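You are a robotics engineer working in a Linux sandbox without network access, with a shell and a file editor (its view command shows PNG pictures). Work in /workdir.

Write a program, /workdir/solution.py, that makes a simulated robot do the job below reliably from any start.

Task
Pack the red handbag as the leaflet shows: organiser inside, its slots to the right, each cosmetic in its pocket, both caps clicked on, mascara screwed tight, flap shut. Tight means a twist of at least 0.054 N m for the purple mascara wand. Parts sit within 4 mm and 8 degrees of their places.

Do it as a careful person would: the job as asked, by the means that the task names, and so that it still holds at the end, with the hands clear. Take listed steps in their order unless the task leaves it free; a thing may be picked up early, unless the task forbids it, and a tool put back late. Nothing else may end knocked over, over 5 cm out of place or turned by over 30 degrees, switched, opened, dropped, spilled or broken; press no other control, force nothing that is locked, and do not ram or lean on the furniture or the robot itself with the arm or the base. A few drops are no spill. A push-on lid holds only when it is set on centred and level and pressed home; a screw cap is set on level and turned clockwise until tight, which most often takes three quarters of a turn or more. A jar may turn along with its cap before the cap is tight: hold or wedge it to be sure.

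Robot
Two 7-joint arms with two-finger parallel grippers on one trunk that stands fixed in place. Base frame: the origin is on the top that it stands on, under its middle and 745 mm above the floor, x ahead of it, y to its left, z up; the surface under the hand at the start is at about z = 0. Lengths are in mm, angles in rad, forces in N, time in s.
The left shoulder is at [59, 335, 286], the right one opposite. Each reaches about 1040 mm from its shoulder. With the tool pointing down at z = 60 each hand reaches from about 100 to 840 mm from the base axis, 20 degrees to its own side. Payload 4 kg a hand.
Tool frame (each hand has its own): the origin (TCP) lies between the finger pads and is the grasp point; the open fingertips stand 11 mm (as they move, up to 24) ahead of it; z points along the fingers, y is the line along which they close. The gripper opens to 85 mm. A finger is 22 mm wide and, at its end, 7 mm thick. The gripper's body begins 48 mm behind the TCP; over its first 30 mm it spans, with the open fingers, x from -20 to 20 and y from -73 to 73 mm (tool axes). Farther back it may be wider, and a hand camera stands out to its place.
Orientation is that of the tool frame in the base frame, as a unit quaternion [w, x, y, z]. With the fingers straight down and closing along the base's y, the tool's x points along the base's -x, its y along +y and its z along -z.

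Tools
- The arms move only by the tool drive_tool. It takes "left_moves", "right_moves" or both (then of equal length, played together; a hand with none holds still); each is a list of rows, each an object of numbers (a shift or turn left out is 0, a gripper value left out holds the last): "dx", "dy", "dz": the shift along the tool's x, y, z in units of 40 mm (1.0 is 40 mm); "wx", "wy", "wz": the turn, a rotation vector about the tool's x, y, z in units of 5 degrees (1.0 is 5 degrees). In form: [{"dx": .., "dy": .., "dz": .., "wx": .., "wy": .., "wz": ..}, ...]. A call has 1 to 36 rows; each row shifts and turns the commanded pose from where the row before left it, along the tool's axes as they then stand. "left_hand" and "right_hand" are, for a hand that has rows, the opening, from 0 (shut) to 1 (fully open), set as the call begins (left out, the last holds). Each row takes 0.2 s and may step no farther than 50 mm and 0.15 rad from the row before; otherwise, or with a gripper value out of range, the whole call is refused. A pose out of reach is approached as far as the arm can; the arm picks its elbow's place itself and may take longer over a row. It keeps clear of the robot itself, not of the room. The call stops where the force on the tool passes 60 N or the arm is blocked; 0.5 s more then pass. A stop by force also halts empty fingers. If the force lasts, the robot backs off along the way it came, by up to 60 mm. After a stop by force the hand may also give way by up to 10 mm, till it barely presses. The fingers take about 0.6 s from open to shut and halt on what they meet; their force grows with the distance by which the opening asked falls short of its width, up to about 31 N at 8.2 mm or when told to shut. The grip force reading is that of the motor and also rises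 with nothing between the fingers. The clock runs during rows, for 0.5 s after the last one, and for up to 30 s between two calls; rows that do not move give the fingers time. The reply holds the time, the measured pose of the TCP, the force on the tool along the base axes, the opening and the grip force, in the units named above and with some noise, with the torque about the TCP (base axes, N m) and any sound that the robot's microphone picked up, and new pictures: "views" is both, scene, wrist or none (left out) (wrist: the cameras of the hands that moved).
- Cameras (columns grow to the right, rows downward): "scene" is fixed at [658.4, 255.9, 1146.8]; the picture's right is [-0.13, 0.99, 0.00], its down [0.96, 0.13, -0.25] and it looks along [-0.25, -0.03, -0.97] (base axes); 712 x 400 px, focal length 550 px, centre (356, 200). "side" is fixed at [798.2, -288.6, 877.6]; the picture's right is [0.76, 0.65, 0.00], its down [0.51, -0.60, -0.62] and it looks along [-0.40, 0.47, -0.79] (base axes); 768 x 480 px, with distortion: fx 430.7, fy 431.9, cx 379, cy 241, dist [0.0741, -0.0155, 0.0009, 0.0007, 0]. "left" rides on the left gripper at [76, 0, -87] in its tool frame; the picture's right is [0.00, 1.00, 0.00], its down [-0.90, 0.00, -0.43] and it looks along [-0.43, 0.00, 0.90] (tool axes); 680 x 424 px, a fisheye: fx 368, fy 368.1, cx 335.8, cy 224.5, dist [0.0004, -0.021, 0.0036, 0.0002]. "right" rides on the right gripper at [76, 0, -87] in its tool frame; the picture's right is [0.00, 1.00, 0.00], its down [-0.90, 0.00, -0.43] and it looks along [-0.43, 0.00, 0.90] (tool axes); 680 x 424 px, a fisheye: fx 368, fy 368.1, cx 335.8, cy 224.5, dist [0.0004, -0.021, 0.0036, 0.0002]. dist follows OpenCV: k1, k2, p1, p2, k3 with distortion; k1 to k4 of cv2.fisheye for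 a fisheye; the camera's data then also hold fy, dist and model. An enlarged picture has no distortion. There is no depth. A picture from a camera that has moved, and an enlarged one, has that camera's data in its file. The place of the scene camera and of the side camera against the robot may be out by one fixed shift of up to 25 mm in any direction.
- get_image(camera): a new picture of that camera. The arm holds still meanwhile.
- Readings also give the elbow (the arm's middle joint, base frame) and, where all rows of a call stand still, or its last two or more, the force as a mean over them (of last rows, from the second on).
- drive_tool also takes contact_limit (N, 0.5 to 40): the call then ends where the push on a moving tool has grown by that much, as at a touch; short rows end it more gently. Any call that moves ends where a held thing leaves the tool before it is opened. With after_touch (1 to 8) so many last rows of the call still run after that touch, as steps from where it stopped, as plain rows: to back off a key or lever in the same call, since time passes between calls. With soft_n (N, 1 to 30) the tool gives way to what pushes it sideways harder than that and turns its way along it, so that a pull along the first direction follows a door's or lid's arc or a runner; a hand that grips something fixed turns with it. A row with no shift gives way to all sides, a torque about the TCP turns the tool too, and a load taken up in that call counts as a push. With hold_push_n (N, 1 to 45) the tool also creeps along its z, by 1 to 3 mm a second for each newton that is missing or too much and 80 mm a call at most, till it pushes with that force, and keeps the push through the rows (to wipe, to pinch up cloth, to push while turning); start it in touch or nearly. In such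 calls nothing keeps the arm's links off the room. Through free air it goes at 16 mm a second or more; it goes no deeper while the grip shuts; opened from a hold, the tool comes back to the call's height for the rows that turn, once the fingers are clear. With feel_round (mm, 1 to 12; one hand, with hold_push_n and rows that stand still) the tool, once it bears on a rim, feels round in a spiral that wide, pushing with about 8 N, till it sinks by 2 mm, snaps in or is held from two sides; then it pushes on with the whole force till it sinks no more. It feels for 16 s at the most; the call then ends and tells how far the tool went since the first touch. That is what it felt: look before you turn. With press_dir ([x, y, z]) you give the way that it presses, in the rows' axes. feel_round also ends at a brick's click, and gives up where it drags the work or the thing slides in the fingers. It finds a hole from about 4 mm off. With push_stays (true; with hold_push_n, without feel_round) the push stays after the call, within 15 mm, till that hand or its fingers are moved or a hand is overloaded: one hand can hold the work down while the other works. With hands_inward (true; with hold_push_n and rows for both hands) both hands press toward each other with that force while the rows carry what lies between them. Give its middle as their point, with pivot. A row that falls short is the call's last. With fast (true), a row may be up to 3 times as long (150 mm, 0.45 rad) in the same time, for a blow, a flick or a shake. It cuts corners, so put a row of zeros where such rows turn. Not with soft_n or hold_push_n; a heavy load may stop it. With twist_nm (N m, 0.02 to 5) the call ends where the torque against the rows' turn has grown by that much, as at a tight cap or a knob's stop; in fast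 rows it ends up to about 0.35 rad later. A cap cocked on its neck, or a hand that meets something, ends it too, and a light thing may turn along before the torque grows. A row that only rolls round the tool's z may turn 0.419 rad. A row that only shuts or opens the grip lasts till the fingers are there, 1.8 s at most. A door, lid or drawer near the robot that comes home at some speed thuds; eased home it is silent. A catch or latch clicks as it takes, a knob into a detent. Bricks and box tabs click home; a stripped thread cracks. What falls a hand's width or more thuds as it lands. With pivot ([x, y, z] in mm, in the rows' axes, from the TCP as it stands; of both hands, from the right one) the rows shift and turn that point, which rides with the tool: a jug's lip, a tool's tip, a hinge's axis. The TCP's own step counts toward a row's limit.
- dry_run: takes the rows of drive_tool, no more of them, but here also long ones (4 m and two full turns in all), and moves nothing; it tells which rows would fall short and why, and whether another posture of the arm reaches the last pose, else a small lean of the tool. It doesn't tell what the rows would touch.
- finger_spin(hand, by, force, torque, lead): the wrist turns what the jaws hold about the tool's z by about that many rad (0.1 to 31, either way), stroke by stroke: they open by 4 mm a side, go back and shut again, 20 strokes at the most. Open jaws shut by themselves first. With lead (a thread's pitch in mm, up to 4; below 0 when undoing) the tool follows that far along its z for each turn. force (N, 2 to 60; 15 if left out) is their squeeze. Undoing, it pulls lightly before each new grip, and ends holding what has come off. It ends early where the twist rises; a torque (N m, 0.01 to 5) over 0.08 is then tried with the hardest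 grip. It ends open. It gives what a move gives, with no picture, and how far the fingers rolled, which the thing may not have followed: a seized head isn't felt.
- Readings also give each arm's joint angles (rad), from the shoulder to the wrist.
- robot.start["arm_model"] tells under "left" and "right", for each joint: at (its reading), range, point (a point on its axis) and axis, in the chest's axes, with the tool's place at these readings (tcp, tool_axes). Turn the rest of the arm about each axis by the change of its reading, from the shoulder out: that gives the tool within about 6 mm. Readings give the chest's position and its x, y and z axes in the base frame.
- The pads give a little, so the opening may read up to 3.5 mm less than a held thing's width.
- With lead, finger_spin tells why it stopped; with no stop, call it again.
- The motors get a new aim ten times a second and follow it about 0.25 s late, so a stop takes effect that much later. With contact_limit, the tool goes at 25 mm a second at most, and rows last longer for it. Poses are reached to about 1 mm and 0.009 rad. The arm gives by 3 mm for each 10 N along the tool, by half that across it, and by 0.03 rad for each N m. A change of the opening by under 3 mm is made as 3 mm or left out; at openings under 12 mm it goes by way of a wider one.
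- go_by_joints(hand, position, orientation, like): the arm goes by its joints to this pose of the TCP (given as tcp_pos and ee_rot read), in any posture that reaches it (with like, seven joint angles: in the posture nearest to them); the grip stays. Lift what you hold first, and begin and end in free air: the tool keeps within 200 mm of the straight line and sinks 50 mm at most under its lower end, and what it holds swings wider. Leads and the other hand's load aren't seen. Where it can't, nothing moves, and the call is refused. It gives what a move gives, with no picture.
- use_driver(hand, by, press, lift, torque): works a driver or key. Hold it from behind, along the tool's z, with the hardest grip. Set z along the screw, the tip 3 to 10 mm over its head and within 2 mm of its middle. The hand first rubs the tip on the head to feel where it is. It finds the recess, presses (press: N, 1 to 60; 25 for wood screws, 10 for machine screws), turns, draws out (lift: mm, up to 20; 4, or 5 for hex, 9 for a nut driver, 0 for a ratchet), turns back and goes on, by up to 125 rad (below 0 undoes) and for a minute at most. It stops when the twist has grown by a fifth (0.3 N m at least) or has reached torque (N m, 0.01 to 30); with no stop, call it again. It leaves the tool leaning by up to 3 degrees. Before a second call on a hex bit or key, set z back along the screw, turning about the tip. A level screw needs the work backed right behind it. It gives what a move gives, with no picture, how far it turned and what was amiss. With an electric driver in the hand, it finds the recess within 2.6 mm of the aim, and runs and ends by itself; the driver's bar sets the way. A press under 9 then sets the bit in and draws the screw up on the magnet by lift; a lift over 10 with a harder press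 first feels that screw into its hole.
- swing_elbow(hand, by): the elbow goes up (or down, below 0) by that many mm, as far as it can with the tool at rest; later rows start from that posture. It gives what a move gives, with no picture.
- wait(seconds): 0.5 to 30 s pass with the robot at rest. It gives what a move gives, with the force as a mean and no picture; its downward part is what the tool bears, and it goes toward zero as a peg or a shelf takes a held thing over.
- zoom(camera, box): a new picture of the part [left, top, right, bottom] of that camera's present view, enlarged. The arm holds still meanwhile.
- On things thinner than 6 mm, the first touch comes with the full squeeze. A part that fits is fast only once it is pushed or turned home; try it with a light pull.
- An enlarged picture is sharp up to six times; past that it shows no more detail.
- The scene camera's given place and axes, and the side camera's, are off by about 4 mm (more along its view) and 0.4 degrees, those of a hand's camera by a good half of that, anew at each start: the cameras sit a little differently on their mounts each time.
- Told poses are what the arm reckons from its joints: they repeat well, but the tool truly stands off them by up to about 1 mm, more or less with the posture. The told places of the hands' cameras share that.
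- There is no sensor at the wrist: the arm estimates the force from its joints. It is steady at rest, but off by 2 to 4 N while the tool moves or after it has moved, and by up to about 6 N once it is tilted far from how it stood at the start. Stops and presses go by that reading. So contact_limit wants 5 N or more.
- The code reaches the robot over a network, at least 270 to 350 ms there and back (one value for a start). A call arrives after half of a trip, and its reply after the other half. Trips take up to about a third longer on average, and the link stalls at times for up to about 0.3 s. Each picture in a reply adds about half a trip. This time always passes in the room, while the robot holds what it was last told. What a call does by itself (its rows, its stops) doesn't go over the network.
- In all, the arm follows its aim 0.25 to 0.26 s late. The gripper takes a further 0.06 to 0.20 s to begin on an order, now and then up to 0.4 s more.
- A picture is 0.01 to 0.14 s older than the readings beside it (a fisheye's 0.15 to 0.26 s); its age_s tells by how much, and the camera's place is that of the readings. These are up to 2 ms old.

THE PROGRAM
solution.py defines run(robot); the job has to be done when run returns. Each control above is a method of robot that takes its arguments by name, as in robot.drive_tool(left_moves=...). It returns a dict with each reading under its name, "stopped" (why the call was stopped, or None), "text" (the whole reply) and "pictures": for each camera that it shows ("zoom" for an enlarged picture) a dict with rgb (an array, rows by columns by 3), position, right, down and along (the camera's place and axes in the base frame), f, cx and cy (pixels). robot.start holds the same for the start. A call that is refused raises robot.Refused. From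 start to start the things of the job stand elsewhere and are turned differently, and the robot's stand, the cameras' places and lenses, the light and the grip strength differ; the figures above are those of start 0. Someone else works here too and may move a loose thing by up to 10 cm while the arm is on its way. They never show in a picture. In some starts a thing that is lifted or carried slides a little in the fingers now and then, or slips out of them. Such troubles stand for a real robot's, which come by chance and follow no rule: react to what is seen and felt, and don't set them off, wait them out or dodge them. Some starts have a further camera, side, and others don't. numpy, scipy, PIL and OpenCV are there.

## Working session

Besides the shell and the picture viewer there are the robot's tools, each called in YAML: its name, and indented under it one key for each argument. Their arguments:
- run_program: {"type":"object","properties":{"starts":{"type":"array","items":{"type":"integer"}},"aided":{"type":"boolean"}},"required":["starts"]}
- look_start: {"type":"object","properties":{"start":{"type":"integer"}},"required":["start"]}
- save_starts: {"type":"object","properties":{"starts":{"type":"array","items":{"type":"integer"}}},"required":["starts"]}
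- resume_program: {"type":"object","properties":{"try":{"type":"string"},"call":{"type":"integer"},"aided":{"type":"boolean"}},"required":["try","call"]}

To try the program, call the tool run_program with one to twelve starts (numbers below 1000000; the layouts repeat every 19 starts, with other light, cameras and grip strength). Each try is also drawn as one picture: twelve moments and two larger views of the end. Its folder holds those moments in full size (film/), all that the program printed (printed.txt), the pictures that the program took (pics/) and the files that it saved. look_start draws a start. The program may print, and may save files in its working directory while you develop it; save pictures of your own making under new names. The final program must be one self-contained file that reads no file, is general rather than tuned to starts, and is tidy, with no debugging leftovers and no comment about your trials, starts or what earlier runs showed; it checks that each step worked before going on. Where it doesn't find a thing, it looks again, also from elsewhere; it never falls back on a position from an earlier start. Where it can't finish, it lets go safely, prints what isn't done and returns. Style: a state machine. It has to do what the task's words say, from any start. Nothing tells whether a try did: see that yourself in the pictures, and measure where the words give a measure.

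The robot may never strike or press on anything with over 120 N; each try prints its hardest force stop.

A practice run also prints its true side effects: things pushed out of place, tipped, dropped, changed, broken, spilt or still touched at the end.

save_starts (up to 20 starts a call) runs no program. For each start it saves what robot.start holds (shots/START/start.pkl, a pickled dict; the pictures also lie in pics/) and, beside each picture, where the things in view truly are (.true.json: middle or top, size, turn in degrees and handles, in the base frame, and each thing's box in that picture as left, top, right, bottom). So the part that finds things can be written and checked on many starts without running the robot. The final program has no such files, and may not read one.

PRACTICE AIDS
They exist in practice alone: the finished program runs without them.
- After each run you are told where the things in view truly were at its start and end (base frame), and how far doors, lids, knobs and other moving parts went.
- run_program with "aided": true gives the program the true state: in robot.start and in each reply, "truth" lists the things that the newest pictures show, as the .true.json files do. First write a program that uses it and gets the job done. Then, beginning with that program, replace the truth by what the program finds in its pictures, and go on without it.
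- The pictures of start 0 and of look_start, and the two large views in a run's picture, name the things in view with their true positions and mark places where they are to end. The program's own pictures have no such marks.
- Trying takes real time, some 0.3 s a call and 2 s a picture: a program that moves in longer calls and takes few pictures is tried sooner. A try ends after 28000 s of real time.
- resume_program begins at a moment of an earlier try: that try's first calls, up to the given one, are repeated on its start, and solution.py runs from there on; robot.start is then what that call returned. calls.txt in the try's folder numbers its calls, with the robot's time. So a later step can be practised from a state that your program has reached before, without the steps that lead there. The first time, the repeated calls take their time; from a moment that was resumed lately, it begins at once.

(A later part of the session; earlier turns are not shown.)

run_program:
  starts: [224,225,226,227,228,229,230,231,232,233,234,235]

```text
start 224: the program crashed; ended at 16 s after 5 calls; force stops 0; side effects: none; picture: runs/075_start224/film.png
truly, at the start (base frame, mm): red handbag middle [315.0, 307.0, 80.0], turned 92.0 degrees; beige organiser middle [218.0, 45.0, 72.0], turned 92.0 degrees; gold lipstick middle [340.0, -23.0, 46.0], turned 92.0 degrees; purple mascara middle [338.0, 47.0, 41.0], turned 92.0 degrees; teal perfume spray middle [105.0, 89.0, 11.0], turned -106.0 degrees; orange serum bottle middle [369.0, 508.0, 69.0], turned 92.0 degrees; pink highlighter carton middle [258.0, 525.0, 46.0], turned 92.0 degrees; black blusher compact middle [256.0, 605.0, 40.0], turned 92.0 degrees; gold lipstick cap middle [420.0,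 -20.0, 31.0], turned 92.0 degrees; purple mascara wand middle [418.0, 50.0, 70.0], turned 92.0 degrees; teal perfume cap middle [416.0, 120.0, 35.0], turned 92.0 degrees; red handbag flap middle [205.0, 303.0, 163.0], turned to 172.0 degrees (shut 0.0, open 172.0); white work board middle [305.0, 306.0, 11.0], turned 92.0 degrees; steel wand stand middle [418.0, 50.0, 49.0], turned 92.0 degrees
truly, at the end (base frame, mm): red handbag middle [315.0, 307.0, 80.0], turned 92.0 degrees; beige organiser middle [218.0, 45.0, 72.0], turned 92.0 degrees; gold lipstick middle [340.0, -23.0, 46.0], turned 92.0 degrees; purple mascara middle [338.0, 47.0, 41.0], turned 92.0 degrees; teal perfume spray middle [105.0, 89.0, 11.0], turned -106.0 degrees; orange serum bottle middle [369.0, 508.0, 69.0], turned 92.0 degrees; pink highlighter carton middle [258.0, 525.0, 46.0], turned 92.0 degrees; black blusher compact middle [256.0, 605.0, 40.0], turned 92.0 degrees; gold lipstick cap middle [420.0, -20.0, 31.0], turned 92.0 degrees; purple mascara wand middle [418.0, 50.0, 70.0], turned 92.0 degrees; teal perfume cap middle [416.0, 120.0, 35.0], turned 92.0 degrees; red handbag flap middle [205.0, 303.0, 163.0], turned to 172.0 degrees (shut 0.0, open 172.0)
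truly, parts that move: red handbag flap turns from 0 (shut) to 172 (open) degrees: 172 at the start, 172 to 172 on the way, 172 at the end
Traceback (most recent call last):
  File "solution.py", line 2111, in run
    Job(robot).run()
    ~~~~~~~~~~~~~~^^
  File "solution.py", line 1535, in run
    state = getattr(self, state.name.lower())()
  File "solution.py", line 1711, in survey
    self.views = self.sight_bag(guesses + [Place([380.0, y, 0.0]) for y in (300.0, 0.0, -300.0)])
                 ~~~~~~~~~~~~~~^^^^^^^^^^^^^^^^^^^^^^^^^^^^^^^^^^^^^^^^^^^^^^^^^^^^^^^^^^^^^^^^^^
  File "solution.py", line 1612, in sight_bag
    views = self.overlook(guess.origin + about_z(bearing(front)) @ [15, 40, 0], bearing(front), self.hands[:1], 480.0)
  File "solution.py", line 1596, in overlook
    hand = self.regard(at_height(point, 30.0), eyes, psi, hands)
  File "solution.py", line 1588, in regard
    self.use(hand).travel(pose, None if hand.thing else WIDE)
    ~~~~~~~~~~~~~~~~~~~~~^^^^^^^^^^^^^^^^^^^^^^^^^^^^^^^^^^^^
  File "solution.py", line 1204, in travel
    self.hop(corners[-1], opening)
    ~~~~~~~~^^^^^^^^^^^^^^^^^^^^^^
  File "solution.py", line 1174, in hop
    up, down = (self.ascent(pose, self.bulk(self.opening, opening)) for pose in (self.pose, goal))
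    ^^^^^^^^
  File "solution.py", line 1174, in <genexpr>
    up, down = (self.ascent(pose, self.bulk(self.opening, opening)) for pose in (self.pose, goal))
                ~~~~~~~~~~~^^^^^^^^^^^^^^^^^^^^^^^^^^^^^^^^^^^^^^^^
  File "solution.py", line 1154, in ascent
    if self.reaches(way[1]) and self.world.room(points, way, [self.thing, self.world.trunk]) > 5.0:
                                ~~~~~~~~~~~~~~~^^^^^^^^^^^^^^^^^^^^^^^^^^^^^^^^^^^^^^^^^^^^^
  File "solution.py", line 861, in room
    enough = min(moved[:, 2].min(), *self.clearances(moved, without, enough))
TypeError: 'numpy.float64' object is not iterable

start 225: the program ran to its end; ended at 841 s after 435 calls; force stops 0; side effects: none; picture: runs/075_start225/film.png
truly, at the start (base frame, mm): red handbag middle [355.0, 291.0, 80.0], turned 89.0 degrees; beige organiser middle [244.0, 36.0, 72.0], turned 89.0 degrees; gold lipstick middle [494.0, -106.0, 36.0], turned -125.0 degrees; purple mascara middle [364.0, 31.0, 41.0], turned 89.0 degrees; teal perfume spray middle [514.0, 154.0, 40.0], turned 125.0 degrees; orange serum bottle middle [419.0, 490.0, 69.0], turned 89.0 degrees; pink highlighter carton middle [310.0, 512.0, 46.0], turned 89.0 degrees; black blusher compact middle [311.0, 592.0, 40.0], turned 89.0 degrees; gold lipstick cap middle [420.0, -101.0, 10.0], turned 124.0 degrees; purple mascara wand middle [444.0, 29.0, 70.0], turned 89.0 degrees; teal perfume cap middle [446.0, 99.0, 35.0], turned 89.0 degrees; red handbag flap middle [245.0, 294.0, 163.0], turned to 172.0 degrees (shut 0.0, open 172.0); steel wand stand middle [444.0, 29.0, 49.0], turned 89.0 degrees; white work board middle [345.0, 292.0, 11.0], turned 89.0 degrees
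truly, at the end (base frame, mm): red handbag middle [355.0, 291.0, 80.0], turned 89.0 degrees; beige organiser middle [355.0, 292.0, 78.0], turned 89.0 degrees; gold lipstick middle [353.0, 196.0, 71.0], turned -100.0 degrees; purple mascara middle [355.0, 228.0, 66.0], turned -134.0 degrees; teal perfume spray middle [355.0, 261.0, 75.0], turned 123.0 degrees; orange serum bottle middle [356.0, 325.0, 82.0], turned 89.0 degrees; pink highlighter carton middle [358.0, 361.0, 71.0], turned 89.0 degrees; black blusher compact middle [357.0, 393.0, 65.0], turned 89.0 degrees; gold lipstick cap middle [353.0, 196.0, 90.0], turned 94.0 degrees; purple mascara wand middle [355.0, 228.0, 91.0], turned -172.0 degrees; teal perfume cap middle [355.0, 261.0, 108.0], turned 85.0 degrees; red handbag flap middle [376.0, 291.0, 126.0], turned to -0.0 degrees (shut 0.0, open 172.0); handbag leaflet middle [-11.0, 672.0, 133.0], turned 97.0 degrees
truly, parts that move: red handbag flap turns from 0 (shut) to 172 (open) degrees: 172 at the start, -0 to 172 on the way, -0 at the end
grasp: the perfume cap is not between the fingers
The handbag is packed and shut.

start 226: the program ran to its end; ended at 743 s after 372 calls; force stops 0; side effects: none; picture: runs/075_start226/film.png
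truly, at the start (base frame, mm): red handbag middle [348.0, 287.0, 80.0], turned 89.0 degrees; beige organiser middle [240.0, 30.0, 72.0], turned 89.0 degrees; gold lipstick middle [359.0, -43.0, 46.0], turned 89.0 degrees; purple mascara middle [360.0, 27.0, 41.0], turned 89.0 degrees; teal perfume spray middle [361.0, 97.0, 50.0], turned 89.0 degrees; orange serum bottle middle [411.0, 486.0, 69.0], turned 89.0 degrees; pink highlighter carton middle [301.0, 507.0, 46.0], turned 89.0 degrees; black blusher compact middle [302.0, 587.0, 40.0], turned 89.0 degrees; gold lipstick cap middle [439.0, -44.0, 31.0], turned 89.0 degrees; purple mascara wand middle [440.0, 26.0, 70.0], turned 89.0 degrees; teal perfume cap middle [441.0, 96.0, 35.0], turned 89.0 degrees; steel wand stand middle [440.0, 26.0, 49.0], turned 89.0 degrees; red handbag flap middle [238.0, 288.0, 163.0], turned to 172.0 degrees (shut 0.0, open 172.0); white work board middle [338.0, 287.0, 11.0], turned 89.0 degrees
truly, at the end (base frame, mm): red handbag middle [349.0, 287.0, 80.0], turned 89.0 degrees; beige organiser middle [350.0, 287.0, 78.0], turned 89.0 degrees; gold lipstick middle [348.0, 191.0, 71.0], turned 123.0 degrees; purple mascara middle [349.0, 223.0, 66.0], turned -153.0 degrees; teal perfume spray middle [350.0, 256.0, 75.0], turned 89.0 degrees; orange serum bottle middle [351.0, 320.0, 82.0], turned 88.0 degrees; pink highlighter carton middle [352.0, 355.0, 71.0], turned 90.0 degrees; black blusher compact middle [352.0, 387.0, 65.0], turned 88.0 degrees; gold lipstick cap middle [348.0, 191.0, 90.0], turned 120.0 degrees; purple mascara wand middle [349.0, 223.0, 91.0], turned 168.0 degrees; teal perfume cap middle [350.0, 256.0, 108.0], turned 89.0 degrees; red handbag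 flap middle [370.0, 287.0, 126.0], turned to -0.0 degrees (shut 0.0, open 172.0); handbag leaflet middle [-29.0, 639.0, 133.0], turned 99.0 degrees
truly, parts that move: red handbag flap turns from 0 (shut) to 172 (open) degrees: 172 at the start, -0 to 172 on the way, -0 at the end
The handbag is packed and shut.

start 227: the program ran to its end; ended at 1012 s after 484 calls; force stops 0; side effects: none; picture: runs/075_start227/film.png
truly, at the start (base frame, mm): red handbag middle [360.0, 290.0, 80.0], turned 90.0 degrees; beige organiser middle [255.0, 32.0, 72.0], turned 90.0 degrees; gold lipstick middle [473.0, -105.0, 36.0], turned -103.0 degrees; purple mascara middle [375.0, 30.0, 41.0], turned 90.0 degrees; teal perfume spray middle [145.0, 258.0, 11.0], turned -88.0 degrees; orange serum bottle middle [420.0, 490.0, 69.0], turned 90.0 degrees; pink highlighter carton middle [310.0, 510.0, 46.0], turned 90.0 degrees; black blusher compact middle [310.0, 590.0, 40.0], turned 90.0 degrees; gold lipstick cap middle [528.0, -51.0, 10.0], turned -160.0 degrees; purple mascara wand middle [455.0, 30.0, 70.0], turned 90.0 degrees; teal perfume cap middle [455.0, 100.0, 35.0], turned 90.0 degrees; steel wand stand middle [455.0, 30.0, 49.0], turned 90.0 degrees; red handbag flap middle [250.0, 290.0, 163.0], turned to 172.0 degrees (shut 0.0, open 172.0); white work board middle [350.0, 290.0, 11.0], turned 90.0 degrees
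truly, at the end (base frame, mm): red handbag middle [361.0, 290.0, 80.0], turned 90.0 degrees; beige organiser middle [361.0, 290.0, 78.0], turned 90.0 degrees; gold lipstick middle [361.0, 194.0, 71.0], turned -80.0 degrees; purple mascara middle [361.0, 227.0, 66.0], turned -177.0 degrees; teal perfume spray middle [361.0, 259.0, 75.0], turned -35.0 degrees; orange serum bottle middle [361.0, 323.0, 82.0], turned 89.0 degrees; pink highlighter carton middle [362.0, 359.0, 71.0], turned 90.0 degrees; black blusher compact middle [361.0, 391.0, 65.0], turned 90.0 degrees; gold lipstick cap middle [361.0, 194.0, 90.0], turned 26.0 degrees; purple mascara wand middle [361.0, 227.0, 91.0], turned 144.0 degrees; teal perfume cap middle [361.0, 259.0, 108.0], turned 90.0 degrees; handbag leaflet middle [29.0, 620.0, 133.0], turned 82.0 degrees; red handbag flap middle [382.0, 290.0, 126.0], turned to -0.0 degrees (shut 0.0, open 172.0)
truly, parts that move: red handbag flap turns from 0 (shut) to 172 (open) degrees: 172 at the start, -0 to 172 on the way, -0 at the end
grasp: the perfume slipped out of the fingers
set_down: the lipstick cap slipped out of the fingers
The handbag is packed and shut.

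start 228: the program ran to its end; ended at 886 s after 441 calls; force stops 0; side effects: none; picture: runs/075_start228/film.png
truly, at the start (base frame, mm): red handbag middle [355.0, 292.0, 80.0], turned 90.0 degrees; beige organiser middle [251.0, 34.0, 72.0], turned 90.0 degrees; gold lipstick middle [371.0, -38.0, 46.0], turned 90.0 degrees; purple mascara middle [371.0, 32.0, 41.0], turned 90.0 degrees; teal perfume spray middle [523.0, 239.0, 40.0], turned 43.0 degrees; orange serum bottle middle [415.0, 493.0, 69.0], turned 90.0 degrees; pink highlighter carton middle [305.0, 512.0, 46.0], turned 90.0 degrees; black blusher compact middle [305.0, 592.0, 40.0], turned 90.0 degrees; gold lipstick cap middle [463.0, -108.0, 10.0], turned 120.0 degrees; purple mascara wand middle [451.0, 33.0, 70.0], turned 90.0 degrees; teal perfume cap middle [451.0, 103.0, 35.0], turned 90.0 degrees; red handbag flap middle [245.0, 292.0, 163.0], turned to 172.0 degrees (shut 0.0, open 172.0); steel wand stand middle [451.0, 33.0, 49.0], turned 90.0 degrees; white work board middle [345.0, 292.0, 11.0], turned 90.0 degrees
truly, at the end (base frame, mm): red handbag middle [355.0, 293.0, 80.0], turned 90.0 degrees; beige organiser middle [355.0, 294.0, 78.0], turned 90.0 degrees; gold lipstick middle [356.0, 198.0, 71.0], turned 124.0 degrees; purple mascara middle [356.0, 231.0, 66.0], turned -173.0 degrees; teal perfume spray middle [356.0, 263.0, 75.0], turned 42.0 degrees; orange serum bottle middle [356.0, 327.0, 82.0], turned 90.0 degrees; pink highlighter carton middle [354.0, 363.0, 71.0], turned 90.0 degrees; black blusher compact middle [355.0, 395.0, 65.0], turned 90.0 degrees; gold lipstick cap middle [356.0, 198.0, 90.0], turned 4.0 degrees;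 purple mascara wand middle [356.0, 231.0, 91.0], turned 148.0 degrees; teal perfume cap middle [356.0, 263.0, 108.0], turned 90.0 degrees; handbag leaflet middle [40.0, 615.0, 133.0], turned 81.0 degrees; red handbag flap middle [376.0, 293.0, 126.0], turned to -0.0 degrees (shut 0.0, open 172.0)
truly, parts that move: red handbag flap turns from 0 (shut) to 172 (open) degrees: 172 at the start, -0 to 172 on the way, -0 at the end
grasp: the blusher compact slipped out of the fingers
The handbag is packed and shut.

start 229: the program ran to its end; ended at 772 s after 385 calls; force stops 0; side effects: none; picture: runs/075_start229/film.png
truly, at the start (base frame, mm): red handbag middle [374.0, 303.0, 80.0], turned 89.0 degrees; beige organiser middle [263.0, 48.0, 72.0], turned 89.0 degrees; gold lipstick middle [381.0, -27.0, 46.0], turned 89.0 degrees; purple mascara middle [383.0, 43.0, 41.0], turned 89.0 degrees; teal perfume spray middle [385.0, 113.0, 50.0], turned 89.0 degrees; orange serum bottle middle [439.0, 502.0, 69.0], turned 89.0 degrees; pink highlighter carton middle [329.0, 524.0, 46.0], turned 89.0 degrees; black blusher compact middle [331.0, 604.0, 40.0], turned 89.0 degrees; gold lipstick cap middle [461.0, -29.0, 31.0], turned 89.0 degrees; purple mascara wand middle [463.0, 41.0, 70.0], turned 89.0 degrees; teal perfume cap middle [464.0, 111.0, 35.0], turned 89.0 degrees; steel wand stand middle [463.0, 41.0, 49.0], turned 89.0 degrees; red handbag flap middle [264.0, 306.0, 163.0], turned to 172.0 degrees (shut 0.0, open 172.0); white work board middle [364.0, 303.0, 11.0], turned 89.0 degrees
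truly, at the end (base frame, mm): red handbag middle [375.0, 303.0, 80.0], turned 88.0 degrees; beige organiser middle [377.0, 305.0, 78.0], turned 88.0 degrees; gold lipstick middle [374.0, 209.0, 71.0], turned 123.0 degrees; purple mascara middle [375.0, 241.0, 66.0], turned 97.0 degrees; teal perfume spray middle [376.0, 274.0, 75.0], turned 88.0 degrees; orange serum bottle middle [378.0, 338.0, 82.0], turned 88.0 degrees; pink highlighter carton middle [378.0, 373.0, 71.0], turned 89.0 degrees; black blusher compact middle [379.0, 406.0, 65.0], turned 88.0 degrees; gold lipstick cap middle [374.0, 209.0, 90.0], turned 101.0 degrees; purple mascara wand middle [375.0, 241.0, 91.0], turned 64.0 degrees; teal perfume cap middle [376.0, 274.0, 109.0], turned 88.0 degrees; red handbag flap middle [396.0, 303.0, 126.0], turned to -0.0 degrees (shut 0.0, open 172.0); handbag leaflet middle [3.0, 657.0, 133.0], turned 100.0 degrees
truly, parts that move: red handbag flap turns from 0 (shut) to 172 (open) degrees: 172 at the start, -0 to 172 on the way, -0 at the end
grasp: the organiser slipped out of the fingers
grasp: the mascara slipped out of the fingers
The handbag is packed and shut.

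start 230: the program ran to its end; ended at 788 s after 399 calls; force stops 0; side effects: none; picture: runs/075_start230/film.png
truly, at the start (base frame, mm): red handbag middle [366.0, 314.0, 80.0], turned 91.0 degrees; beige organiser middle [264.0, 55.0, 72.0], turned 91.0 degrees; gold lipstick middle [385.0, -15.0, 46.0], turned 91.0 degrees; purple mascara middle [384.0, 55.0, 41.0], turned 91.0 degrees; teal perfume spray middle [383.0, 125.0, 50.0], turned 91.0 degrees; orange serum bottle middle [423.0, 515.0, 69.0], turned 91.0 degrees; pink highlighter carton middle [313.0, 534.0, 46.0], turned 91.0 degrees; black blusher compact middle [312.0, 614.0, 40.0], turned 91.0 degrees; gold lipstick cap middle [481.0, -76.0, 10.0], turned -66.0 degrees; purple mascara wand middle [464.0, 56.0, 70.0], turned 91.0 degrees; teal perfume cap middle [463.0, 126.0, 35.0], turned 91.0 degrees; red handbag flap middle [256.0, 313.0, 163.0], turned to 172.0 degrees (shut 0.0, open 172.0); steel wand stand middle [464.0, 56.0, 49.0], turned 91.0 degrees; white work board middle [356.0, 314.0, 11.0], turned 91.0 degrees
truly, at the end (base frame, mm): red handbag middle [366.0, 314.0, 80.0], turned 91.0 degrees; beige organiser middle [366.0, 313.0, 78.0], turned 91.0 degrees; gold lipstick middle [368.0, 218.0, 71.0], turned 124.0 degrees; purple mascara middle [367.0, 250.0, 66.0], turned 122.0 degrees; teal perfume spray middle [367.0, 282.0, 75.0], turned 91.0 degrees; orange serum bottle middle [365.0, 346.0, 82.0], turned 90.0 degrees; pink highlighter carton middle [365.0, 382.0, 71.0], turned 91.0 degrees; black blusher compact middle [365.0, 414.0, 65.0], turned 90.0 degrees; gold lipstick cap middle [368.0, 218.0, 90.0], turned -102.0 degrees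; purple mascara wand middle [367.0, 250.0, 91.0], turned 108.0 degrees; teal perfume cap middle [367.0, 282.0, 108.0], turned 91.0 degrees; red handbag flap middle [387.0, 315.0, 126.0], turned to -0.0 degrees (shut 0.0, open 172.0); handbag leaflet middle [-5.0, 620.0, 133.0], turned 85.0 degrees
truly, parts that move: red handbag flap turns from 0 (shut) to 172 (open) degrees: 172 at the start, -0 to 172 on the way, -0 at the end
The handbag is packed and shut.

start 231: the program ran to its end; ended at 775 s after 403 calls; force stops 0; side effects: none; picture: runs/075_start231/film.png
truly, at the start (base frame, mm): red handbag middle [346.0, 328.0, 80.0], turned 88.0 degrees; beige organiser middle [232.0, 74.0, 72.0], turned 88.0 degrees; gold lipstick middle [417.0, -65.0, 36.0], turned -6.0 degrees; purple mascara middle [351.0, 68.0, 41.0], turned 88.0 degrees; teal perfume spray middle [354.0, 137.0, 50.0], turned 88.0 degrees; orange serum bottle middle [413.0, 526.0, 69.0], turned 88.0 degrees; pink highlighter carton middle [304.0, 550.0, 46.0], turned 88.0 degrees; black blusher compact middle [307.0, 630.0, 40.0], turned 88.0 degrees; gold lipstick cap middle [429.0, -5.0, 31.0], turned 88.0 degrees; purple mascara wand middle [431.0, 65.0, 70.0], turned 88.0 degrees; teal perfume cap middle [434.0, 135.0, 35.0], turned 88.0 degrees; steel wand stand middle [431.0, 65.0, 49.0], turned 88.0 degrees; red handbag flap middle [236.0, 332.0, 163.0], turned to 172.0 degrees (shut 0.0, open 172.0); white work board middle [336.0, 328.0, 11.0], turned 88.0 degrees
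truly, at the end (base frame, mm): red handbag middle [346.0, 328.0, 80.0], turned 88.0 degrees; beige organiser middle [347.0, 329.0, 78.0], turned 88.0 degrees; gold lipstick middle [344.0, 232.0, 71.0], turned 29.0 degrees; purple mascara middle [345.0, 265.0, 66.0], turned -164.0 degrees; teal perfume spray middle [346.0, 298.0, 75.0], turned 88.0 degrees; orange serum bottle middle [349.0, 362.0, 82.0], turned 89.0 degrees; pink highlighter carton middle [349.0, 397.0, 71.0], turned 88.0 degrees; black blusher compact middle [351.0, 430.0, 65.0], turned 88.0 degrees; gold lipstick cap middle [344.0, 232.0, 90.0], turned 103.0 degrees; purple mascara wand middle [345.0, 265.0, 91.0], turned -176.0 degrees; teal perfume cap middle [346.0, 298.0, 108.0], turned 9.0 degrees; red handbag flap middle [367.0, 327.0, 126.0], turned to -0.0 degrees (shut 0.0, open 172.0); handbag leaflet middle [-34.0, 636.0, 133.0], turned 103.0 degrees
truly, parts that move: red handbag flap turns from 0 (shut) to 172 (open) degrees: 172 at the start, -0 to 172 on the way, -0 at the end
grasp: the perfume cap is not between the fingers
grasp: the fingers met something on their way to the perfume cap
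The handbag is packed and shut.

start 232: the program ran to its end; ended at 1004 s after 499 calls; force stops 0; side effects: none; picture: runs/075_start232/film.png
truly, at the start (base frame, mm): red handbag middle [343.0, 328.0, 80.0], turned 88.0 degrees; beige organiser middle [230.0, 73.0, 72.0], turned 88.0 degrees; gold lipstick middle [546.0, 50.0, 9.0], turned 87.0 degrees; purple mascara middle [350.0, 67.0, 41.0], turned 88.0 degrees; teal perfume spray middle [352.0, 137.0, 50.0], turned 88.0 degrees; orange serum bottle middle [410.0, 525.0, 69.0], turned 88.0 degrees; pink highlighter carton middle [301.0, 549.0, 46.0], turned 88.0 degrees; black blusher compact middle [303.0, 629.0, 40.0], turned 88.0 degrees; gold lipstick cap middle [530.0, -73.0, 10.0], turned -127.0 degrees; purple mascara wand middle [430.0, 65.0, 70.0], turned 88.0 degrees; teal perfume cap middle [432.0, 135.0, 35.0], turned 88.0 degrees; steel wand stand middle [430.0, 65.0, 49.0], turned 88.0 degrees; red handbag flap middle [233.0, 331.0, 163.0], turned to 172.0 degrees (shut 0.0, open 172.0); white work board middle [333.0, 328.0, 11.0], turned 88.0 degrees
truly, at the end (base frame, mm): red handbag middle [344.0, 328.0, 80.0], turned 88.0 degrees; beige organiser middle [343.0, 328.0, 78.0], turned 88.0 degrees; gold lipstick middle [341.0, 232.0, 71.0], turned 77.0 degrees; purple mascara middle [342.0, 264.0, 66.0], turned 163.0 degrees; teal perfume spray middle [343.0, 297.0, 75.0], turned 92.0 degrees; orange serum bottle middle [345.0, 362.0, 82.0], turned 80.0 degrees; pink highlighter carton middle [346.0, 398.0, 71.0], turned 88.0 degrees; black blusher compact middle [346.0, 428.0, 65.0], turned 88.0 degrees; gold lipstick cap middle [341.0, 232.0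, 90.0], turned 20.0 degrees; purple mascara wand middle [342.0, 264.0, 91.0], turned 167.0 degrees; teal perfume cap middle [343.0, 297.0, 108.0], turned 88.0 degrees; red handbag flap middle [364.0, 327.0, 126.0], turned to -0.0 degrees (shut 0.0, open 172.0)
truly, parts that move: red handbag flap turns from 0 (shut) to 172 (open) degrees: 172 at the start, -0 to 172 on the way, -0 at the end
grasp: the lipstick is no longer where it was
insert: the lipstick cap slipped out of the fingers
The handbag is packed and shut.

start 233: the program ran to its end; ended at 922 s after 454 calls; force stops 0; side effects: none; picture: runs/075_start233/film.png
truly, at the start (base frame, mm): red handbag middle [368.0, 296.0, 80.0], turned 91.0 degrees; beige organiser middle [270.0, 36.0, 72.0], turned 91.0 degrees; gold lipstick middle [192.0, 40.0, 36.0], turned -35.0 degrees; purple mascara middle [390.0, 37.0, 41.0], turned 91.0 degrees; teal perfume spray middle [138.0, 142.0, 11.0], turned 78.0 degrees; orange serum bottle middle [423.0, 498.0, 69.0], turned 91.0 degrees; pink highlighter carton middle [312.0, 515.0, 46.0], turned 91.0 degrees; black blusher compact middle [310.0, 595.0, 40.0], turned 91.0 degrees; gold lipstick cap middle [472.0, -31.0, 31.0], turned 91.0 degrees; purple mascara wand middle [470.0, 39.0, 70.0], turned 91.0 degrees; teal perfume cap middle [468.0, 109.0, 35.0], turned 91.0 degrees; steel wand stand middle [470.0, 39.0, 49.0], turned 91.0 degrees; red handbag flap middle [258.0, 293.0, 163.0], turned to 172.0 degrees (shut 0.0, open 172.0); white work board middle [358.0, 296.0, 11.0], turned 91.0 degrees
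truly, at the end (base frame, mm): red handbag middle [368.0, 296.0, 80.0], turned 92.0 degrees; beige organiser middle [368.0, 296.0, 78.0], turned 91.0 degrees; gold lipstick middle [371.0, 200.0, 71.0], turned 13.0 degrees; purple mascara middle [371.0, 232.0, 66.0], turned -144.0 degrees; teal perfume spray middle [369.0, 265.0, 75.0], turned -10.0 degrees; orange serum bottle middle [368.0, 329.0, 82.0], turned 92.0 degrees; pink highlighter carton middle [366.0, 365.0, 71.0], turned 91.0 degrees; black blusher compact middle [367.0, 397.0, 65.0], turned 92.0 degrees; gold lipstick cap middle [371.0, 200.0, 90.0], turned 122.0 degrees; purple mascara wand middle [371.0, 232.0, 91.0], turned 178.0 degrees; teal perfume cap middle [369.0, 265.0, 108.0], turned 95.0 degrees; red handbag flap middle [389.0, 296.0, 126.0], turned to -0.0 degrees (shut 0.0, open 172.0); handbag leaflet middle [-3.0, 679.0, 133.0], turned 97.0 degrees
truly, parts that move: red handbag flap turns from 0 (shut) to 172 (open) degrees: 172 at the start, -0 to 172 on the way, -0 at the end
centre: the organiser does not stay in the middle of the bag
The handbag is packed and shut.

start 234: the program crashed; ended at 7 s after 2 calls; force stops 0; side effects: none; picture: runs/075_start234/film.png
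truly, at the start (base frame, mm): red handbag middle [347.0, 312.0, 80.0], turned 86.0 degrees; beige organiser middle [225.0, 61.0, 72.0], turned 86.0 degrees; gold lipstick middle [446.0, -86.0, 36.0], turned -36.0 degrees; purple mascara middle [345.0, 51.0, 41.0], turned 86.0 degrees; teal perfume spray middle [514.0, 305.0, 40.0], turned -71.0 degrees; orange serum bottle middle [420.0, 507.0, 69.0], turned 86.0 degrees; pink highlighter carton middle [312.0, 535.0, 46.0], turned 86.0 degrees; black blusher compact middle [317.0, 614.0, 40.0], turned 86.0 degrees; gold lipstick cap middle [420.0, -24.0, 31.0], turned 86.0 degrees; purple mascara wand middle [424.0, 46.0, 70.0], turned 86.0 degrees; teal perfume cap middle [429.0, 116.0, 35.0], turned 86.0 degrees; red handbag flap middle [237.0, 319.0, 163.0], turned to 172.0 degrees (shut 0.0, open 172.0); steel wand stand middle [424.0, 46.0, 49.0], turned 86.0 degrees; white work board middle [337.0, 312.0, 11.0], turned 86.0 degrees
truly, at the end (base frame, mm): red handbag middle [347.0, 312.0, 80.0], turned 86.0 degrees; beige organiser middle [225.0, 61.0, 72.0], turned 86.0 degrees; gold lipstick middle [446.0, -86.0, 36.0], turned -36.0 degrees; purple mascara middle [345.0, 51.0, 41.0], turned 86.0 degrees; teal perfume spray middle [514.0, 305.0, 40.0], turned -71.0 degrees; orange serum bottle middle [420.0, 507.0, 69.0], turned 86.0 degrees; pink highlighter carton middle [312.0, 535.0, 46.0], turned 86.0 degrees; black blusher compact middle [317.0, 614.0, 40.0], turned 86.0 degrees; gold lipstick cap middle [420.0, -24.0, 31.0], turned 86.0 degrees; purple mascara wand middle [424.0, 46.0, 70.0], turned 86.0 degrees; teal perfume cap middle [429.0, 116.0, 35.0], turned 86.0 degrees; steel wand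 stand middle [424.0, 46.0, 49.0], turned 86.0 degrees; red handbag flap middle [237.0, 319.0, 163.0], turned to 172.0 degrees (shut 0.0, open 172.0); white work board middle [337.0, 312.0, 11.0], turned 86.0 degrees; handbag leaflet middle [-37.0, 626.0, 133.0], turned 92.0 degrees
truly, parts that move: red handbag flap turns from 0 (shut) to 172 (open) degrees: 172 at the start, 172 to 172 on the way, 172 at the end
Traceback (most recent call last):
  File "solution.py", line 2111, in run
    Job(robot).run()
    ~~~~~~~~~~~~~~^^
  File "solution.py", line 1535, in run
    state = getattr(self, state.name.lower())()
  File "solution.py", line 1706, in survey
    hand.park()
    ~~~~~~~~~^^
  File "solution.py", line 1233, in park
    self.hop(PARKS[self.side])
    ~~~~~~~~^^^^^^^^^^^^^^^^^^
  File "solution.py", line 1174, in hop
    up, down = (self.ascent(pose, self.bulk(self.opening, opening)) for pose in (self.pose, goal))
    ^^^^^^^^
  File "solution.py", line 1174, in <genexpr>
    up, down = (self.ascent(pose, self.bulk(self.opening, opening)) for pose in (self.pose, goal))
                ~~~~~~~~~~~^^^^^^^^^^^^^^^^^^^^^^^^^^^^^^^^^^^^^^^^
  File "solution.py", line 1154, in ascent
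    if self.reaches(way[1]) and self.world.room(points, way, [self.thing, self.world.trunk]) > 5.0:
                                ~~~~~~~~~~~~~~~^^^^^^^^^^^^^^^^^^^^^^^^^^^^^^^^^^^^^^^^^^^^^
  File "solution.py", line 861, in room
    enough = min(moved[:, 2].min(), *self.clearances(moved, without, enough))
TypeError: 'numpy.float64' object is not iterable

start 235: the program ran to its end; ended at 797 s after 406 calls; force stops 0; side effects: none; picture: runs/075_start235/film.png
truly, at the start (base frame, mm): red handbag middle [355.0, 301.0, 80.0], turned 88.0 degrees; beige organiser middle [239.0, 47.0, 72.0], turned 88.0 degrees; gold lipstick middle [516.0, 202.0, 36.0], turned 77.0 degrees; purple mascara middle [359.0, 41.0, 41.0], turned 88.0 degrees; teal perfume spray middle [362.0, 110.0, 50.0], turned 88.0 degrees; orange serum bottle middle [423.0, 498.0, 69.0], turned 88.0 degrees; pink highlighter carton middle [314.0, 523.0, 46.0], turned 88.0 degrees; black blusher compact middle [317.0, 603.0, 40.0], turned 88.0 degrees; gold lipstick cap middle [467.0, -111.0, 10.0], turned -64.0 degrees; purple mascara wand middle [439.0, 37.0, 70.0], turned 88.0 degrees; teal perfume cap middle [442.0, 107.0, 35.0], turned 88.0 degrees; red handbag flap middle [245.0, 305.0, 163.0], turned to 172.0 degrees (shut 0.0, open 172.0); steel wand stand middle [439.0, 37.0, 49.0], turned 88.0 degrees; white work board middle [345.0, 301.0, 11.0], turned 88.0 degrees
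truly, at the end (base frame, mm): red handbag middle [355.0, 301.0, 80.0], turned 88.0 degrees; beige organiser middle [355.0, 300.0, 78.0], turned 88.0 degrees; gold lipstick middle [352.0, 205.0, 71.0], turned 77.0 degrees; purple mascara middle [353.0, 236.0, 66.0], turned 46.0 degrees; teal perfume spray middle [354.0, 269.0, 75.0], turned 87.0 degrees; orange serum bottle middle [357.0, 334.0, 82.0], turned 88.0 degrees; pink highlighter carton middle [358.0, 369.0, 71.0], turned 88.0 degrees; black blusher compact middle [359.0, 401.0, 65.0], turned 88.0 degrees; gold lipstick cap middle [352.0, 205.0, 90.0], turned -58.0 degrees; purple mascara wand middle [353.0, 236.0, 91.0], turned 26.0 degrees; teal perfume cap middle [354.0, 270.0, 109.0], turned 88.0 degrees; red handbag flap middle [376.0, 300.0, 126.0], turned to -0.0 degrees (shut 0.0, open 172.0); handbag leaflet middle [-5.0, 634.0, 133.0], turned 74.0 degrees
truly, parts that move: red handbag flap turns from 0 (shut) to 172 (open) degrees: 172 at the start, -0 to 172 on the way, -0 at the end
The handbag is packed and shut.
```

```bash
cd /workdir; sed -i 's/enough = min(moved\[:, 2\].min(), \*self.clearances(moved, without, enough))/enough = min([moved[:, 2].min(), *self.clearances(moved, without, enough)])/' src/d_world.py; cat src/d_world.py; cat /tmp/cen.py
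```

```text
# ---------------------------------------------------------------- what is known of the table

FLAT, ON_SIDE, ABOUT_TURN = rotvec([QUARTER, 0, 0]), rotvec([0, QUARTER, 0]), Place.level(np.zeros(3), np.pi)


def upright(place):
    return bool(place.axis[2] > 0.5)


def lying(place):
    return bool(abs(place.axis[2]) < 0.5)


def postures(thing):
    """The axes that the thing can have when it rests on a level top, in a list for each side that it can rest on."""
    turns = [about_z(angle) for angle in np.radians(np.arange(0, 360, 20))]
    if isinstance(thing, Turned):
        return [[np.eye(3)], [turn @ FLAT for turn in turns]]
    if isinstance(thing, Slab):
        return [[turn @ tilt for turn in turns[:9]] for tilt in (np.eye(3), FLAT, ON_SIDE)]
    return [turns]


def unexplained(colour, theirs):
    """Where a colour that is seen can't be that of the known things there, which have these colours."""
    return (theirs != colour) & (theirs != "robot") & (theirs != LOOKALIKES.get(colour, colour))


def leaflet_foot(view, about):
    """The place of the leaflet, told from the lowest row of the red drawings behind this place; or None."""
    points = view.on_level(np.argwhere(view.coloured("red"))[:, ::-1], 30.0)
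    points = points[(about.within(points)[:, 0] < 0.0) & (np.abs(about.within(points)[:, 1]) < 450.0)]
    if len(points) < 1000:
        return None
    frames = [Place.level(at_height(points.mean(0), 0.0), about.yaw + turn) for turn in np.radians(np.arange(-30, 31))]
    fronts = [np.percentile(frame.within(points)[:, 0], 99.5) for frame in frames]
    frame = frames[np.argmin(fronts)]
    x, y, _ = frame.within(points).T
    ends = np.percentile(y[x > min(fronts) - 70.0], [1, 99])
    return frame @ Place([min(fronts) + 42.0, ends.mean(), 0.0]) if np.ptp(ends) > 250.0 else None


class Patch:
    """The part of a view round a point, as a grid of rays, against which places of a thing are tried."""

    def __init__(self, world, view, thing, centre, radius):
        self.thing, self.eye = thing, view.eye
        sight = unit(centre - self.eye)
        across = unit(np.cross(sight, view.told_axes[1]))
        steps = np.linspace(-radius, radius, int(np.clip(radius, 44, 64)))
        points = centre + (steps[:, None, None] * across + steps[None, :, None] * np.cross(sight, across)).reshape(-1, 3)
        pixels = view.project(points)
        self.rays, self.cell = unit(points - self.eye), (steps[1] - steps[0]) ** 2
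        self.colours = sorted({solid.colour for solid in thing.solids} & {thing.colour, "red"})
        self.depth, theirs = world.depth(self.eye, self.rays, [thing], view.screens)
        shown = view.shows(pixels, 1) & (sight @ view.told_axes[2] > 0.3)
        self.depth[~shown] = 0.0
        self.seen = np.array([view.coloured(colour, pixels) & shown for colour in self.colours])
        self.unexplained = self.seen & np.array([unexplained(colour, theirs) for colour in self.colours])
        self.blobs = cv2.connectedComponents(self.unexplained.any(0).reshape(len(steps), -1).astype(np.uint8))[1].ravel()

    def compare(self, place):
        """The rays that should show the thing's colours if it were there, and those that do in the blobs that it meets."""
        entries = self.thing.entries(place.within(self.eye), self.rays @ place.axes)
        front = entries.min(0) < self.depth
        tints = np.array([str(solid.colour) for solid in self.thing.solids])[entries.argmin(0)]
        met = np.isin(self.blobs, self.blobs[front]) if self.blobs[front].any() else True
        return np.array([front & (tints == colour) for colour in self.colours]), self.seen & front | self.unexplained & met

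    def overlap(self, place):
        """The areas, in square mm, where picture and model agree and where either has the colours."""
        expected, seen = self.compare(place)
        return np.array([(expected & seen).sum(), (expected | seen).sum() * expected.any()]) * self.cell

    def aligned(self, place, limit):
        """The place, shifted on the level by at most limit so that its colour is centred on what is seen."""
        expected, seen = (rays[self.colours.index(self.thing.colour)] for rays in self.compare(place))
        if not expected.any() or not seen.any():
            return place
        here, there = self.rays[expected].mean(0), self.rays[seen].mean(0)
        shift = (place.out(self.thing.middle)[2] - self.eye[2]) * (there / there[2] - here / here[2])
        return place.shifted(shift * min(1.0, limit / (np.linalg.norm(shift) + 1e-9)))


class World:
    """The places of the things that have been found."""

    def __init__(self, shoulders):
        posts = [disc(55.0, 0.0, 70.0, "robot"), disc(35.0, 0.0, 900.0, "robot")]
        for x, y, z in shoulders:
            posts += [disc(54.0, 0.0, z, "robot", (x, y)), disc(68.0, z - 70.0, z + 400.0, "robot", (x, y))]
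        self.trunk = Thing("robot", None, posts)
        self.places = {self.trunk: Place(np.zeros(3))}

    def others(self, without):
        return [(thing, place) for thing, place in self.places.items() if thing not in without]

    def inside_board(self, p):
        """How far the point lies within the board's edge."""
        return float((BOARD.half - np.abs(self.places[BOARD].within(p)[:2])).min()) if BOARD in self.places else -100.0

    def in_bag(self, p):
        return BAG in self.places and bool(BAG.inside.distance(at_height(self.places[BAG].within(p), RIM)) < 0)

    def supports(self, thing, p, slack):
        """The heights of the tops that the thing may rest on within slack of this point."""
        if isinstance(thing, Bag):
            return [0.0]
        inside = self.inside_board(p)
        heights = [BOARD_TOP] * int(inside > -slack) + [0.0] * int(inside < slack)
        if self.in_bag(p):
            lined = thing is not ORGANISER and ORGANISER in self.places and self.in_bag(self.places[ORGANISER].origin)
            heights.append(BAG_FLOOR + DECK * lined)
        return heights

    @staticmethod
    def resting(thing, axes, p, height):
        """The place of the thing with these axes, on a top of this height, with its middle over p."""
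        low = 0.0 if isinstance(thing, Bag) else (thing.corners @ axes.T)[:, 2].min()
        return Place(at_height(p - axes @ thing.middle, height - low), axes)

    def clearances(self, points, without, enough):
        """The least distance of the points from each thing, if that is less than enough."""
        for thing, place in self.others(without):
            q = place.within(points)
            near = (np.abs(q - thing.middle) < np.abs(thing.corners - thing.middle).max(0) + max(enough, 0.0)).all(1)
            yield float(thing.distance(q[near]).min(initial=enough)) if near.any() else enough

    def room(self, points, corners, without=(), enough=30.0):
        """The least of these, the table counted in, for points that ride along straight lines through the corners."""
        for pose in [*corners[:1], *between(corners, 14.0)]:
            moved = pose.out(points)
            enough = min([moved[:, 2].min(), *self.clearances(moved, without, enough)])
            if enough < 0.0:
                break
        return enough

    def depth(self, eye, rays, without=(), screens=()):
        """How far along each ray the nearest thing is, and its colour."""
        nearest, colours = np.full(len(rays), np.inf), np.full(len(rays), None)
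        for thing, place in [*self.others(without), *screens]:
            line = place.out(thing.middle) - eye
            near = np.flatnonzero(line @ line - (rays @ line) ** 2 < thing.radius**2)
            if len(near):
                entries = thing.entries(place.within(eye), rays[near] @ place.axes)
                closer = entries.min(0) < nearest[near]
                nearest[near[closer]] = entries.min(0)[closer]
                colours[near[closer]] = np.array([solid.colour for solid in thing.solids], object)[entries.argmin(0)[closer]]
        return nearest, colours

    def visible(self, eye, points, without=(), screens=()):
        return self.depth(eye, unit(points - eye), without, screens)[0] > np.linalg.norm(points - eye, axis=1) - 1.5

    def balance(self, view):
        """Learn the camera's grey from the board, once that is in view."""
        if BOARD in self.places and not view.camera.balanced:
            points = self.places[BOARD].out(np.mgrid[-150:151:10, -370:371:10, BOARD_TOP:BOARD_TOP + 1].reshape(3, -1).T)
            pixels = view.project(points)
            keep = view.shows(pixels) & self.visible(view.eye, points, (), view.screens)
            if keep.sum() > 100:
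                view.camera.grey = np.median(view.sample(view.rgb, pixels[keep, None])[:, 0], 0)
                view.camera.balanced = True

    def outline(self, thing, place, view, hide):
        """The thing's contour in the base frame; with hide, less what it or anything else hides."""
        groups, eye = [], place.within(view.eye)
        for points, tangents, outward, colour, visible in thing.outline(eye):
            if hide and visible.any():
                beside = points + 0.8 * outward
                own = thing.entries(eye, unit(beside - eye)).min(0) > np.linalg.norm(beside - eye, axis=1) - 1.5
                both_sides = place.out(np.concatenate([beside, points - 2.0 * outward]))
                visible = visible & own & self.visible(view.eye, both_sides, [thing], view.screens).reshape(2, -1).all(0)
            groups.append((place.out(points), tangents @ place.axes.T, outward @ place.axes.T, colour, visible))
        return groups

    def fit(self, views, thing, guess, frame, spread, reaches=(4.0, 2.0, 1.0, 0.6), mount_spread=None):
        """Refine a place by the edges; spread is how far it may shift along and turn about the frame's axes.

        Gives the place and the share of its outline that was found.
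        """
        free, inner = np.flatnonzero(spread), frame.inverse() @ guess

        def moved(values):
            change = np.zeros(6)
            change[free] = values
            return frame.nudged(change) @ inner

        values, share = fit_edges(views, lambda v, view, hide: self.outline(thing, moved(v), view, hide),
                                  np.zeros(len(free)), np.array(spread, float)[free], reaches, mount_spread)
        return moved(values), share

    def refit(self, views, thing, guess, reaches=(4.0, 2.0, 1.0, 0.6), mount_spread=None):
        """The same for a thing that rests on a level top."""
        turn = 0.0 if isinstance(thing, Turned) and not lying(guess) else reaches[0] / thing.radius
        spread = [reaches[0], reaches[0], 0, 0, 0, turn]
        return self.fit(views, thing, guess, Place(guess.out(thing.middle)), spread, reaches, mount_spread)

    def hollowness(self, view, thing, place):
        """By what share the middle of the end that faces the camera is darker than its rim, and which end that is."""
        end = thing.length * (place.within(view.eye)[2] > thing.middle[2])
        bore, outer = thing.hollow[1], thing.half[0]
        rim, middle = (np.concatenate([ring([0, 0, end], radius, 24)[0] for radius in radii])
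                       for radii in ([(bore + outer) / 2], [0.25 * bore, 0.5 * bore, 0.7 * bore]))
        levels = []
        for points in (place.out(rim), place.out(middle)):
            pixels = view.project(points)
            keep = view.shows(pixels) & self.visible(view.eye, points, [thing], view.screens)
            if keep.mean() < 0.4:
                return None, end
            levels.append(np.median(view.sample(view.rgb, pixels[keep, None]).sum(-1)))
        return 1.0 - levels[1] / levels[0], end

    def evidence(self, view, thing, place):
        """How many points of the thing's outline are found in the view, less a part of those that are not."""
        place, share = self.refit([view], thing, place)
        groups = self.outline(thing, place, view, True)
        return (share - 0.3) * sum((visible & view.shows(view.project(points))).sum() for points, *_, visible in groups)

    def oriented(self, views, thing, place):
        """The thing's place, turned end for end if its pockets, its opening or its neck are seen at the other end."""
        if thing is ORGANISER:
            return max((place, place @ ABOUT_TURN),
                       key=lambda way: sum(self.refit([view], thing, way, (8.0, 4.0, 2.5, 1.2))[1] for view in views))
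        if not (thing.hollow or isinstance(thing, Turned) and lying(place)):
            return place
        other, vote = place @ Place(2 * thing.body.place.origin, rotvec([0, np.pi, 0])), 0.0
        if not self.fits_in(thing, other):
            return place
        for view in views:
            if thing.hollow:
                darker, end = self.hollowness(view, thing, self.refit([view], thing, place)[0])
                vote += 0.0 if darker is None else (darker - 0.15) * (1 if end == thing.hollow[0] else -1)
            else:
                vote += self.evidence(view, thing, place) - self.evidence(view, thing, other)
        return other if vote < 0 else place

    def fits_in(self, thing, place):
        """Whether the thing can be there without reaching far into the board or through the bag's wall."""
        if thing is BAG:
            return True
        skin = place.out(thing.skin)
        sides = BAG.inside.distance(self.places[BAG].within(skin[skin[:, 2] < RIM]) * [1, 1, 0] + RIM * UP)
        straddles = (sides < -5.0).any() and (sides > 8.0).any()
        return not straddles and BOARD.distance(self.places[BOARD].within(skin)).min() > -5.0

    def hidden(self, view, thing, place):
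        """The share of the thing that the view would not show."""
        skin = place.out(thing.skin)
        return 1.0 - (self.visible(view.eye, skin, [thing], view.screens) & view.shows(view.project(skin))).mean()

    def patches(self, views, thing, place, margin=22.0):
        return [Patch(self, view, thing, place.out(thing.middle), thing.radius + margin) for view in views]

    @staticmethod
    def agreement(patches, place, slack=3.0):
        """How well the colours bear this place out, from 0 to 1; each view may be off by slack."""
        shared, either = sum(patch.overlap(patch.aligned(place, slack)) for patch in patches)
        return shared / max(either, 1.0) * min(1.0, shared / 120.0)

    def borne_out(self, views, thing, place, slack=3.0):
        return self.agreement(self.patches(views, thing, place), place, slack)

    def centred(self, view, thing, place):
        """The place, shifted by a little onto the thing's colour."""
        return self.patches([view], thing, place)[0].aligned(place, 12.0)

    def askew(self, views, thing, mouth):
        """The place of the thing if it leans with its foot caught in the mouth of a hole; None if it seems not to lean."""
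        patches = self.patches(views, thing, mouth)
        guesses = [mouth.nudged(np.r_[0, 0, 0, tilt * heading(k * np.pi / 6)]).backed(depth)
                   for tilt, k, depth in product((0.15, 0.3, 0.45), range(12), (3.0, 6.5, 10.0))]
        guess = max(guesses, key=lambda place: self.agreement(patches, place, 1.0))
        spread = [2.0, 2.0, 3.0, 0.1, 0.1, 0.05 * isinstance(thing, Slab)]
        place = self.fit(views, thing, guess, mouth, spread, (5.0, 3.0, 1.5, 0.8))[0]
        return place if 0.7 < place.axis[2] < 0.996 else None

    def blobs(self, view, thing):
        """The points, at the height of the thing's middle, of patches of its colour that nothing known explains."""
        mask = cv2.morphologyEx(view.coloured(thing.colour).astype(np.uint8), cv2.MORPH_CLOSE, np.ones((3, 3)))
        count, labels, stats, _ = cv2.connectedComponentsWithStats(mask)
        found = []
        for k in np.flatnonzero(stats[1:, 4] >= 12) + 1:
            pixels = np.argwhere(labels == k)[::1 + stats[k, 4] // 400, ::-1].astype(float)
            new = unexplained(thing.colour, self.depth(view.eye, view.rays(pixels), [thing], view.screens)[1])
            if new.mean() > 0.3:
                point = view.on_level(pixels[new].mean(0), thing.middle[2])
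                area = stats[k, 4] * new.mean() * (np.linalg.norm(point - view.eye) / view.focal[0]) ** 2
                if 0.04 < area / thing.radius**2 < 8.0 and 50 < np.linalg.norm(point[:2]) < 950 and point[0] > -50:
                    found.append((area, point))
        return [point for _, point in sorted(found, key=lambda blob: -blob[0])[:4]]

    def candidates(self, view, thing, point):
        """The likeliest places of the thing for the blob at this point."""
        patch, trials = Patch(self, view, thing, point, thing.radius + 30.0), []

        def trial(axes, p, height):
            place = self.resting(thing, axes, p, height)
            for _ in range(2):
                place = patch.aligned(place, 60.0)
            return self.agreement([patch], place, 0.0), height, place

        for height, turns in product(self.supports(thing, point, 40.0), postures(thing)):
            found = sorted((trial(axes, point, height) for axes in turns), key=lambda t: -t[0])
            trials += [entry for entry in found[:2 if isinstance(thing, Slab) else 3] if entry[0] > 0.25]
        for best in trials:
            for angle in (0.12, 0.06, 0.03) * (lying(best[2]) or not isinstance(thing, Turned)):
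                _, height, place = best
                turned = [trial(about_z(a) @ place.axes, place.out(thing.middle), height) for a in (-angle, angle)]
                best = max([best] + turned, key=lambda t: t[0])
            if best[1] in self.supports(thing, best[2].out(thing.middle), 4.0) and self.fits_in(thing, best[2]):
                yield best[2]
                if thing is ORGANISER:
                    yield best[2] @ ABOUT_TURN

    def search(self, views, thing, likely=(), newest=2):
        """The place that best explains the views, and how well it does.

        The likely places are tried, and all that fit a patch of the thing's colour in the newest views.
        """
        best = (None, 0.0)
        for view in views[-newest:]:
            guesses = [(place, None) for point in self.blobs(view, thing) for place in self.candidates(view, thing, point)]
            guesses += [(guess, place) for place in likely for guess in (place, self.centred(view, thing, place))]
            slack = 3.5 if view.camera.mount.any() else 10.0
            for place, home in guesses:
                place, share = self.refit([view], thing, place, (4.0 + thing.radius / 30, 2.5, 1.2))
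                bonus = 0.08 - 0.04 * max(0.0, apart(place.origin, home.origin) - slack) if home else 0.0
                remote = max(0.0, -self.inside_board(place.origin) - 150.0) / 800.0
                if thing.colour == "black" and not home:  # The shadow behind another thing looks like a part of it.
                    bonus = -0.6 * min(self.hidden(other, thing, place) for other in views)
                score = 0.75 * self.borne_out(views, thing, place) + 0.25 * share + bonus - remote
                best = max(best, (place, score), key=lambda entry: entry[1])
        return best
import glob,re,numpy as np,collections
cnt=collections.Counter(); seqs=[]
for f in sorted(glob.glob('runs/*/log.txt')):
    if int(f[5:8])<36: continue
    L=open(f).read().split('\n'); cur=None
    for l in L:
        if l.startswith('=='):
            if cur: seqs.append((f[5:-8],name,cur))
            cur=[] if l.startswith('== CENTRE') else None; name=l[10:18]
        elif cur is not None and 'refit handbag' in l:
            m=re.search(r'handbag \[(.*?)\] (\S+)',l); bag=np.array(m[1].split(),float); by=float(m[2]); t=re.search(r'TRUE \[(.*?)\] (\S+)',l); tb=t and np.array(eval(t[1]))
        elif cur is not None and 'refit organiser' in l:
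            m=re.search(r'organiser \[(.*?)\] (\S+)',l); o=np.array(m[1].split(),float); oy=float(m[2]); t=re.search(r'TRUE \[(.*?)\] (\S+)',l); to=t and np.array(eval(t[1]))
            cur.append(((o-bag)[:2],oy-by,None if t is None or tb is None else (to-tb)[:2]))
for f,n,s in seqs:
    cnt[(n,len(s))]+=1
    if len(s)>2: print(f,n,' | '.join('%s %.1f'%(d.round(1),y) for d,y,t in s))
print(sorted(cnt.items()))
last=np.array([[*s[-1][0],s[-1][1]] for f,n,s in seqs if len(s)>1]); print('after shift',last.mean(0),last.std(0))
E=np.array([t-d for f,n,s in seqs for d,y,t in s if t is not None]); print('true-est',len(E),E.mean(0),E.std(0))
```

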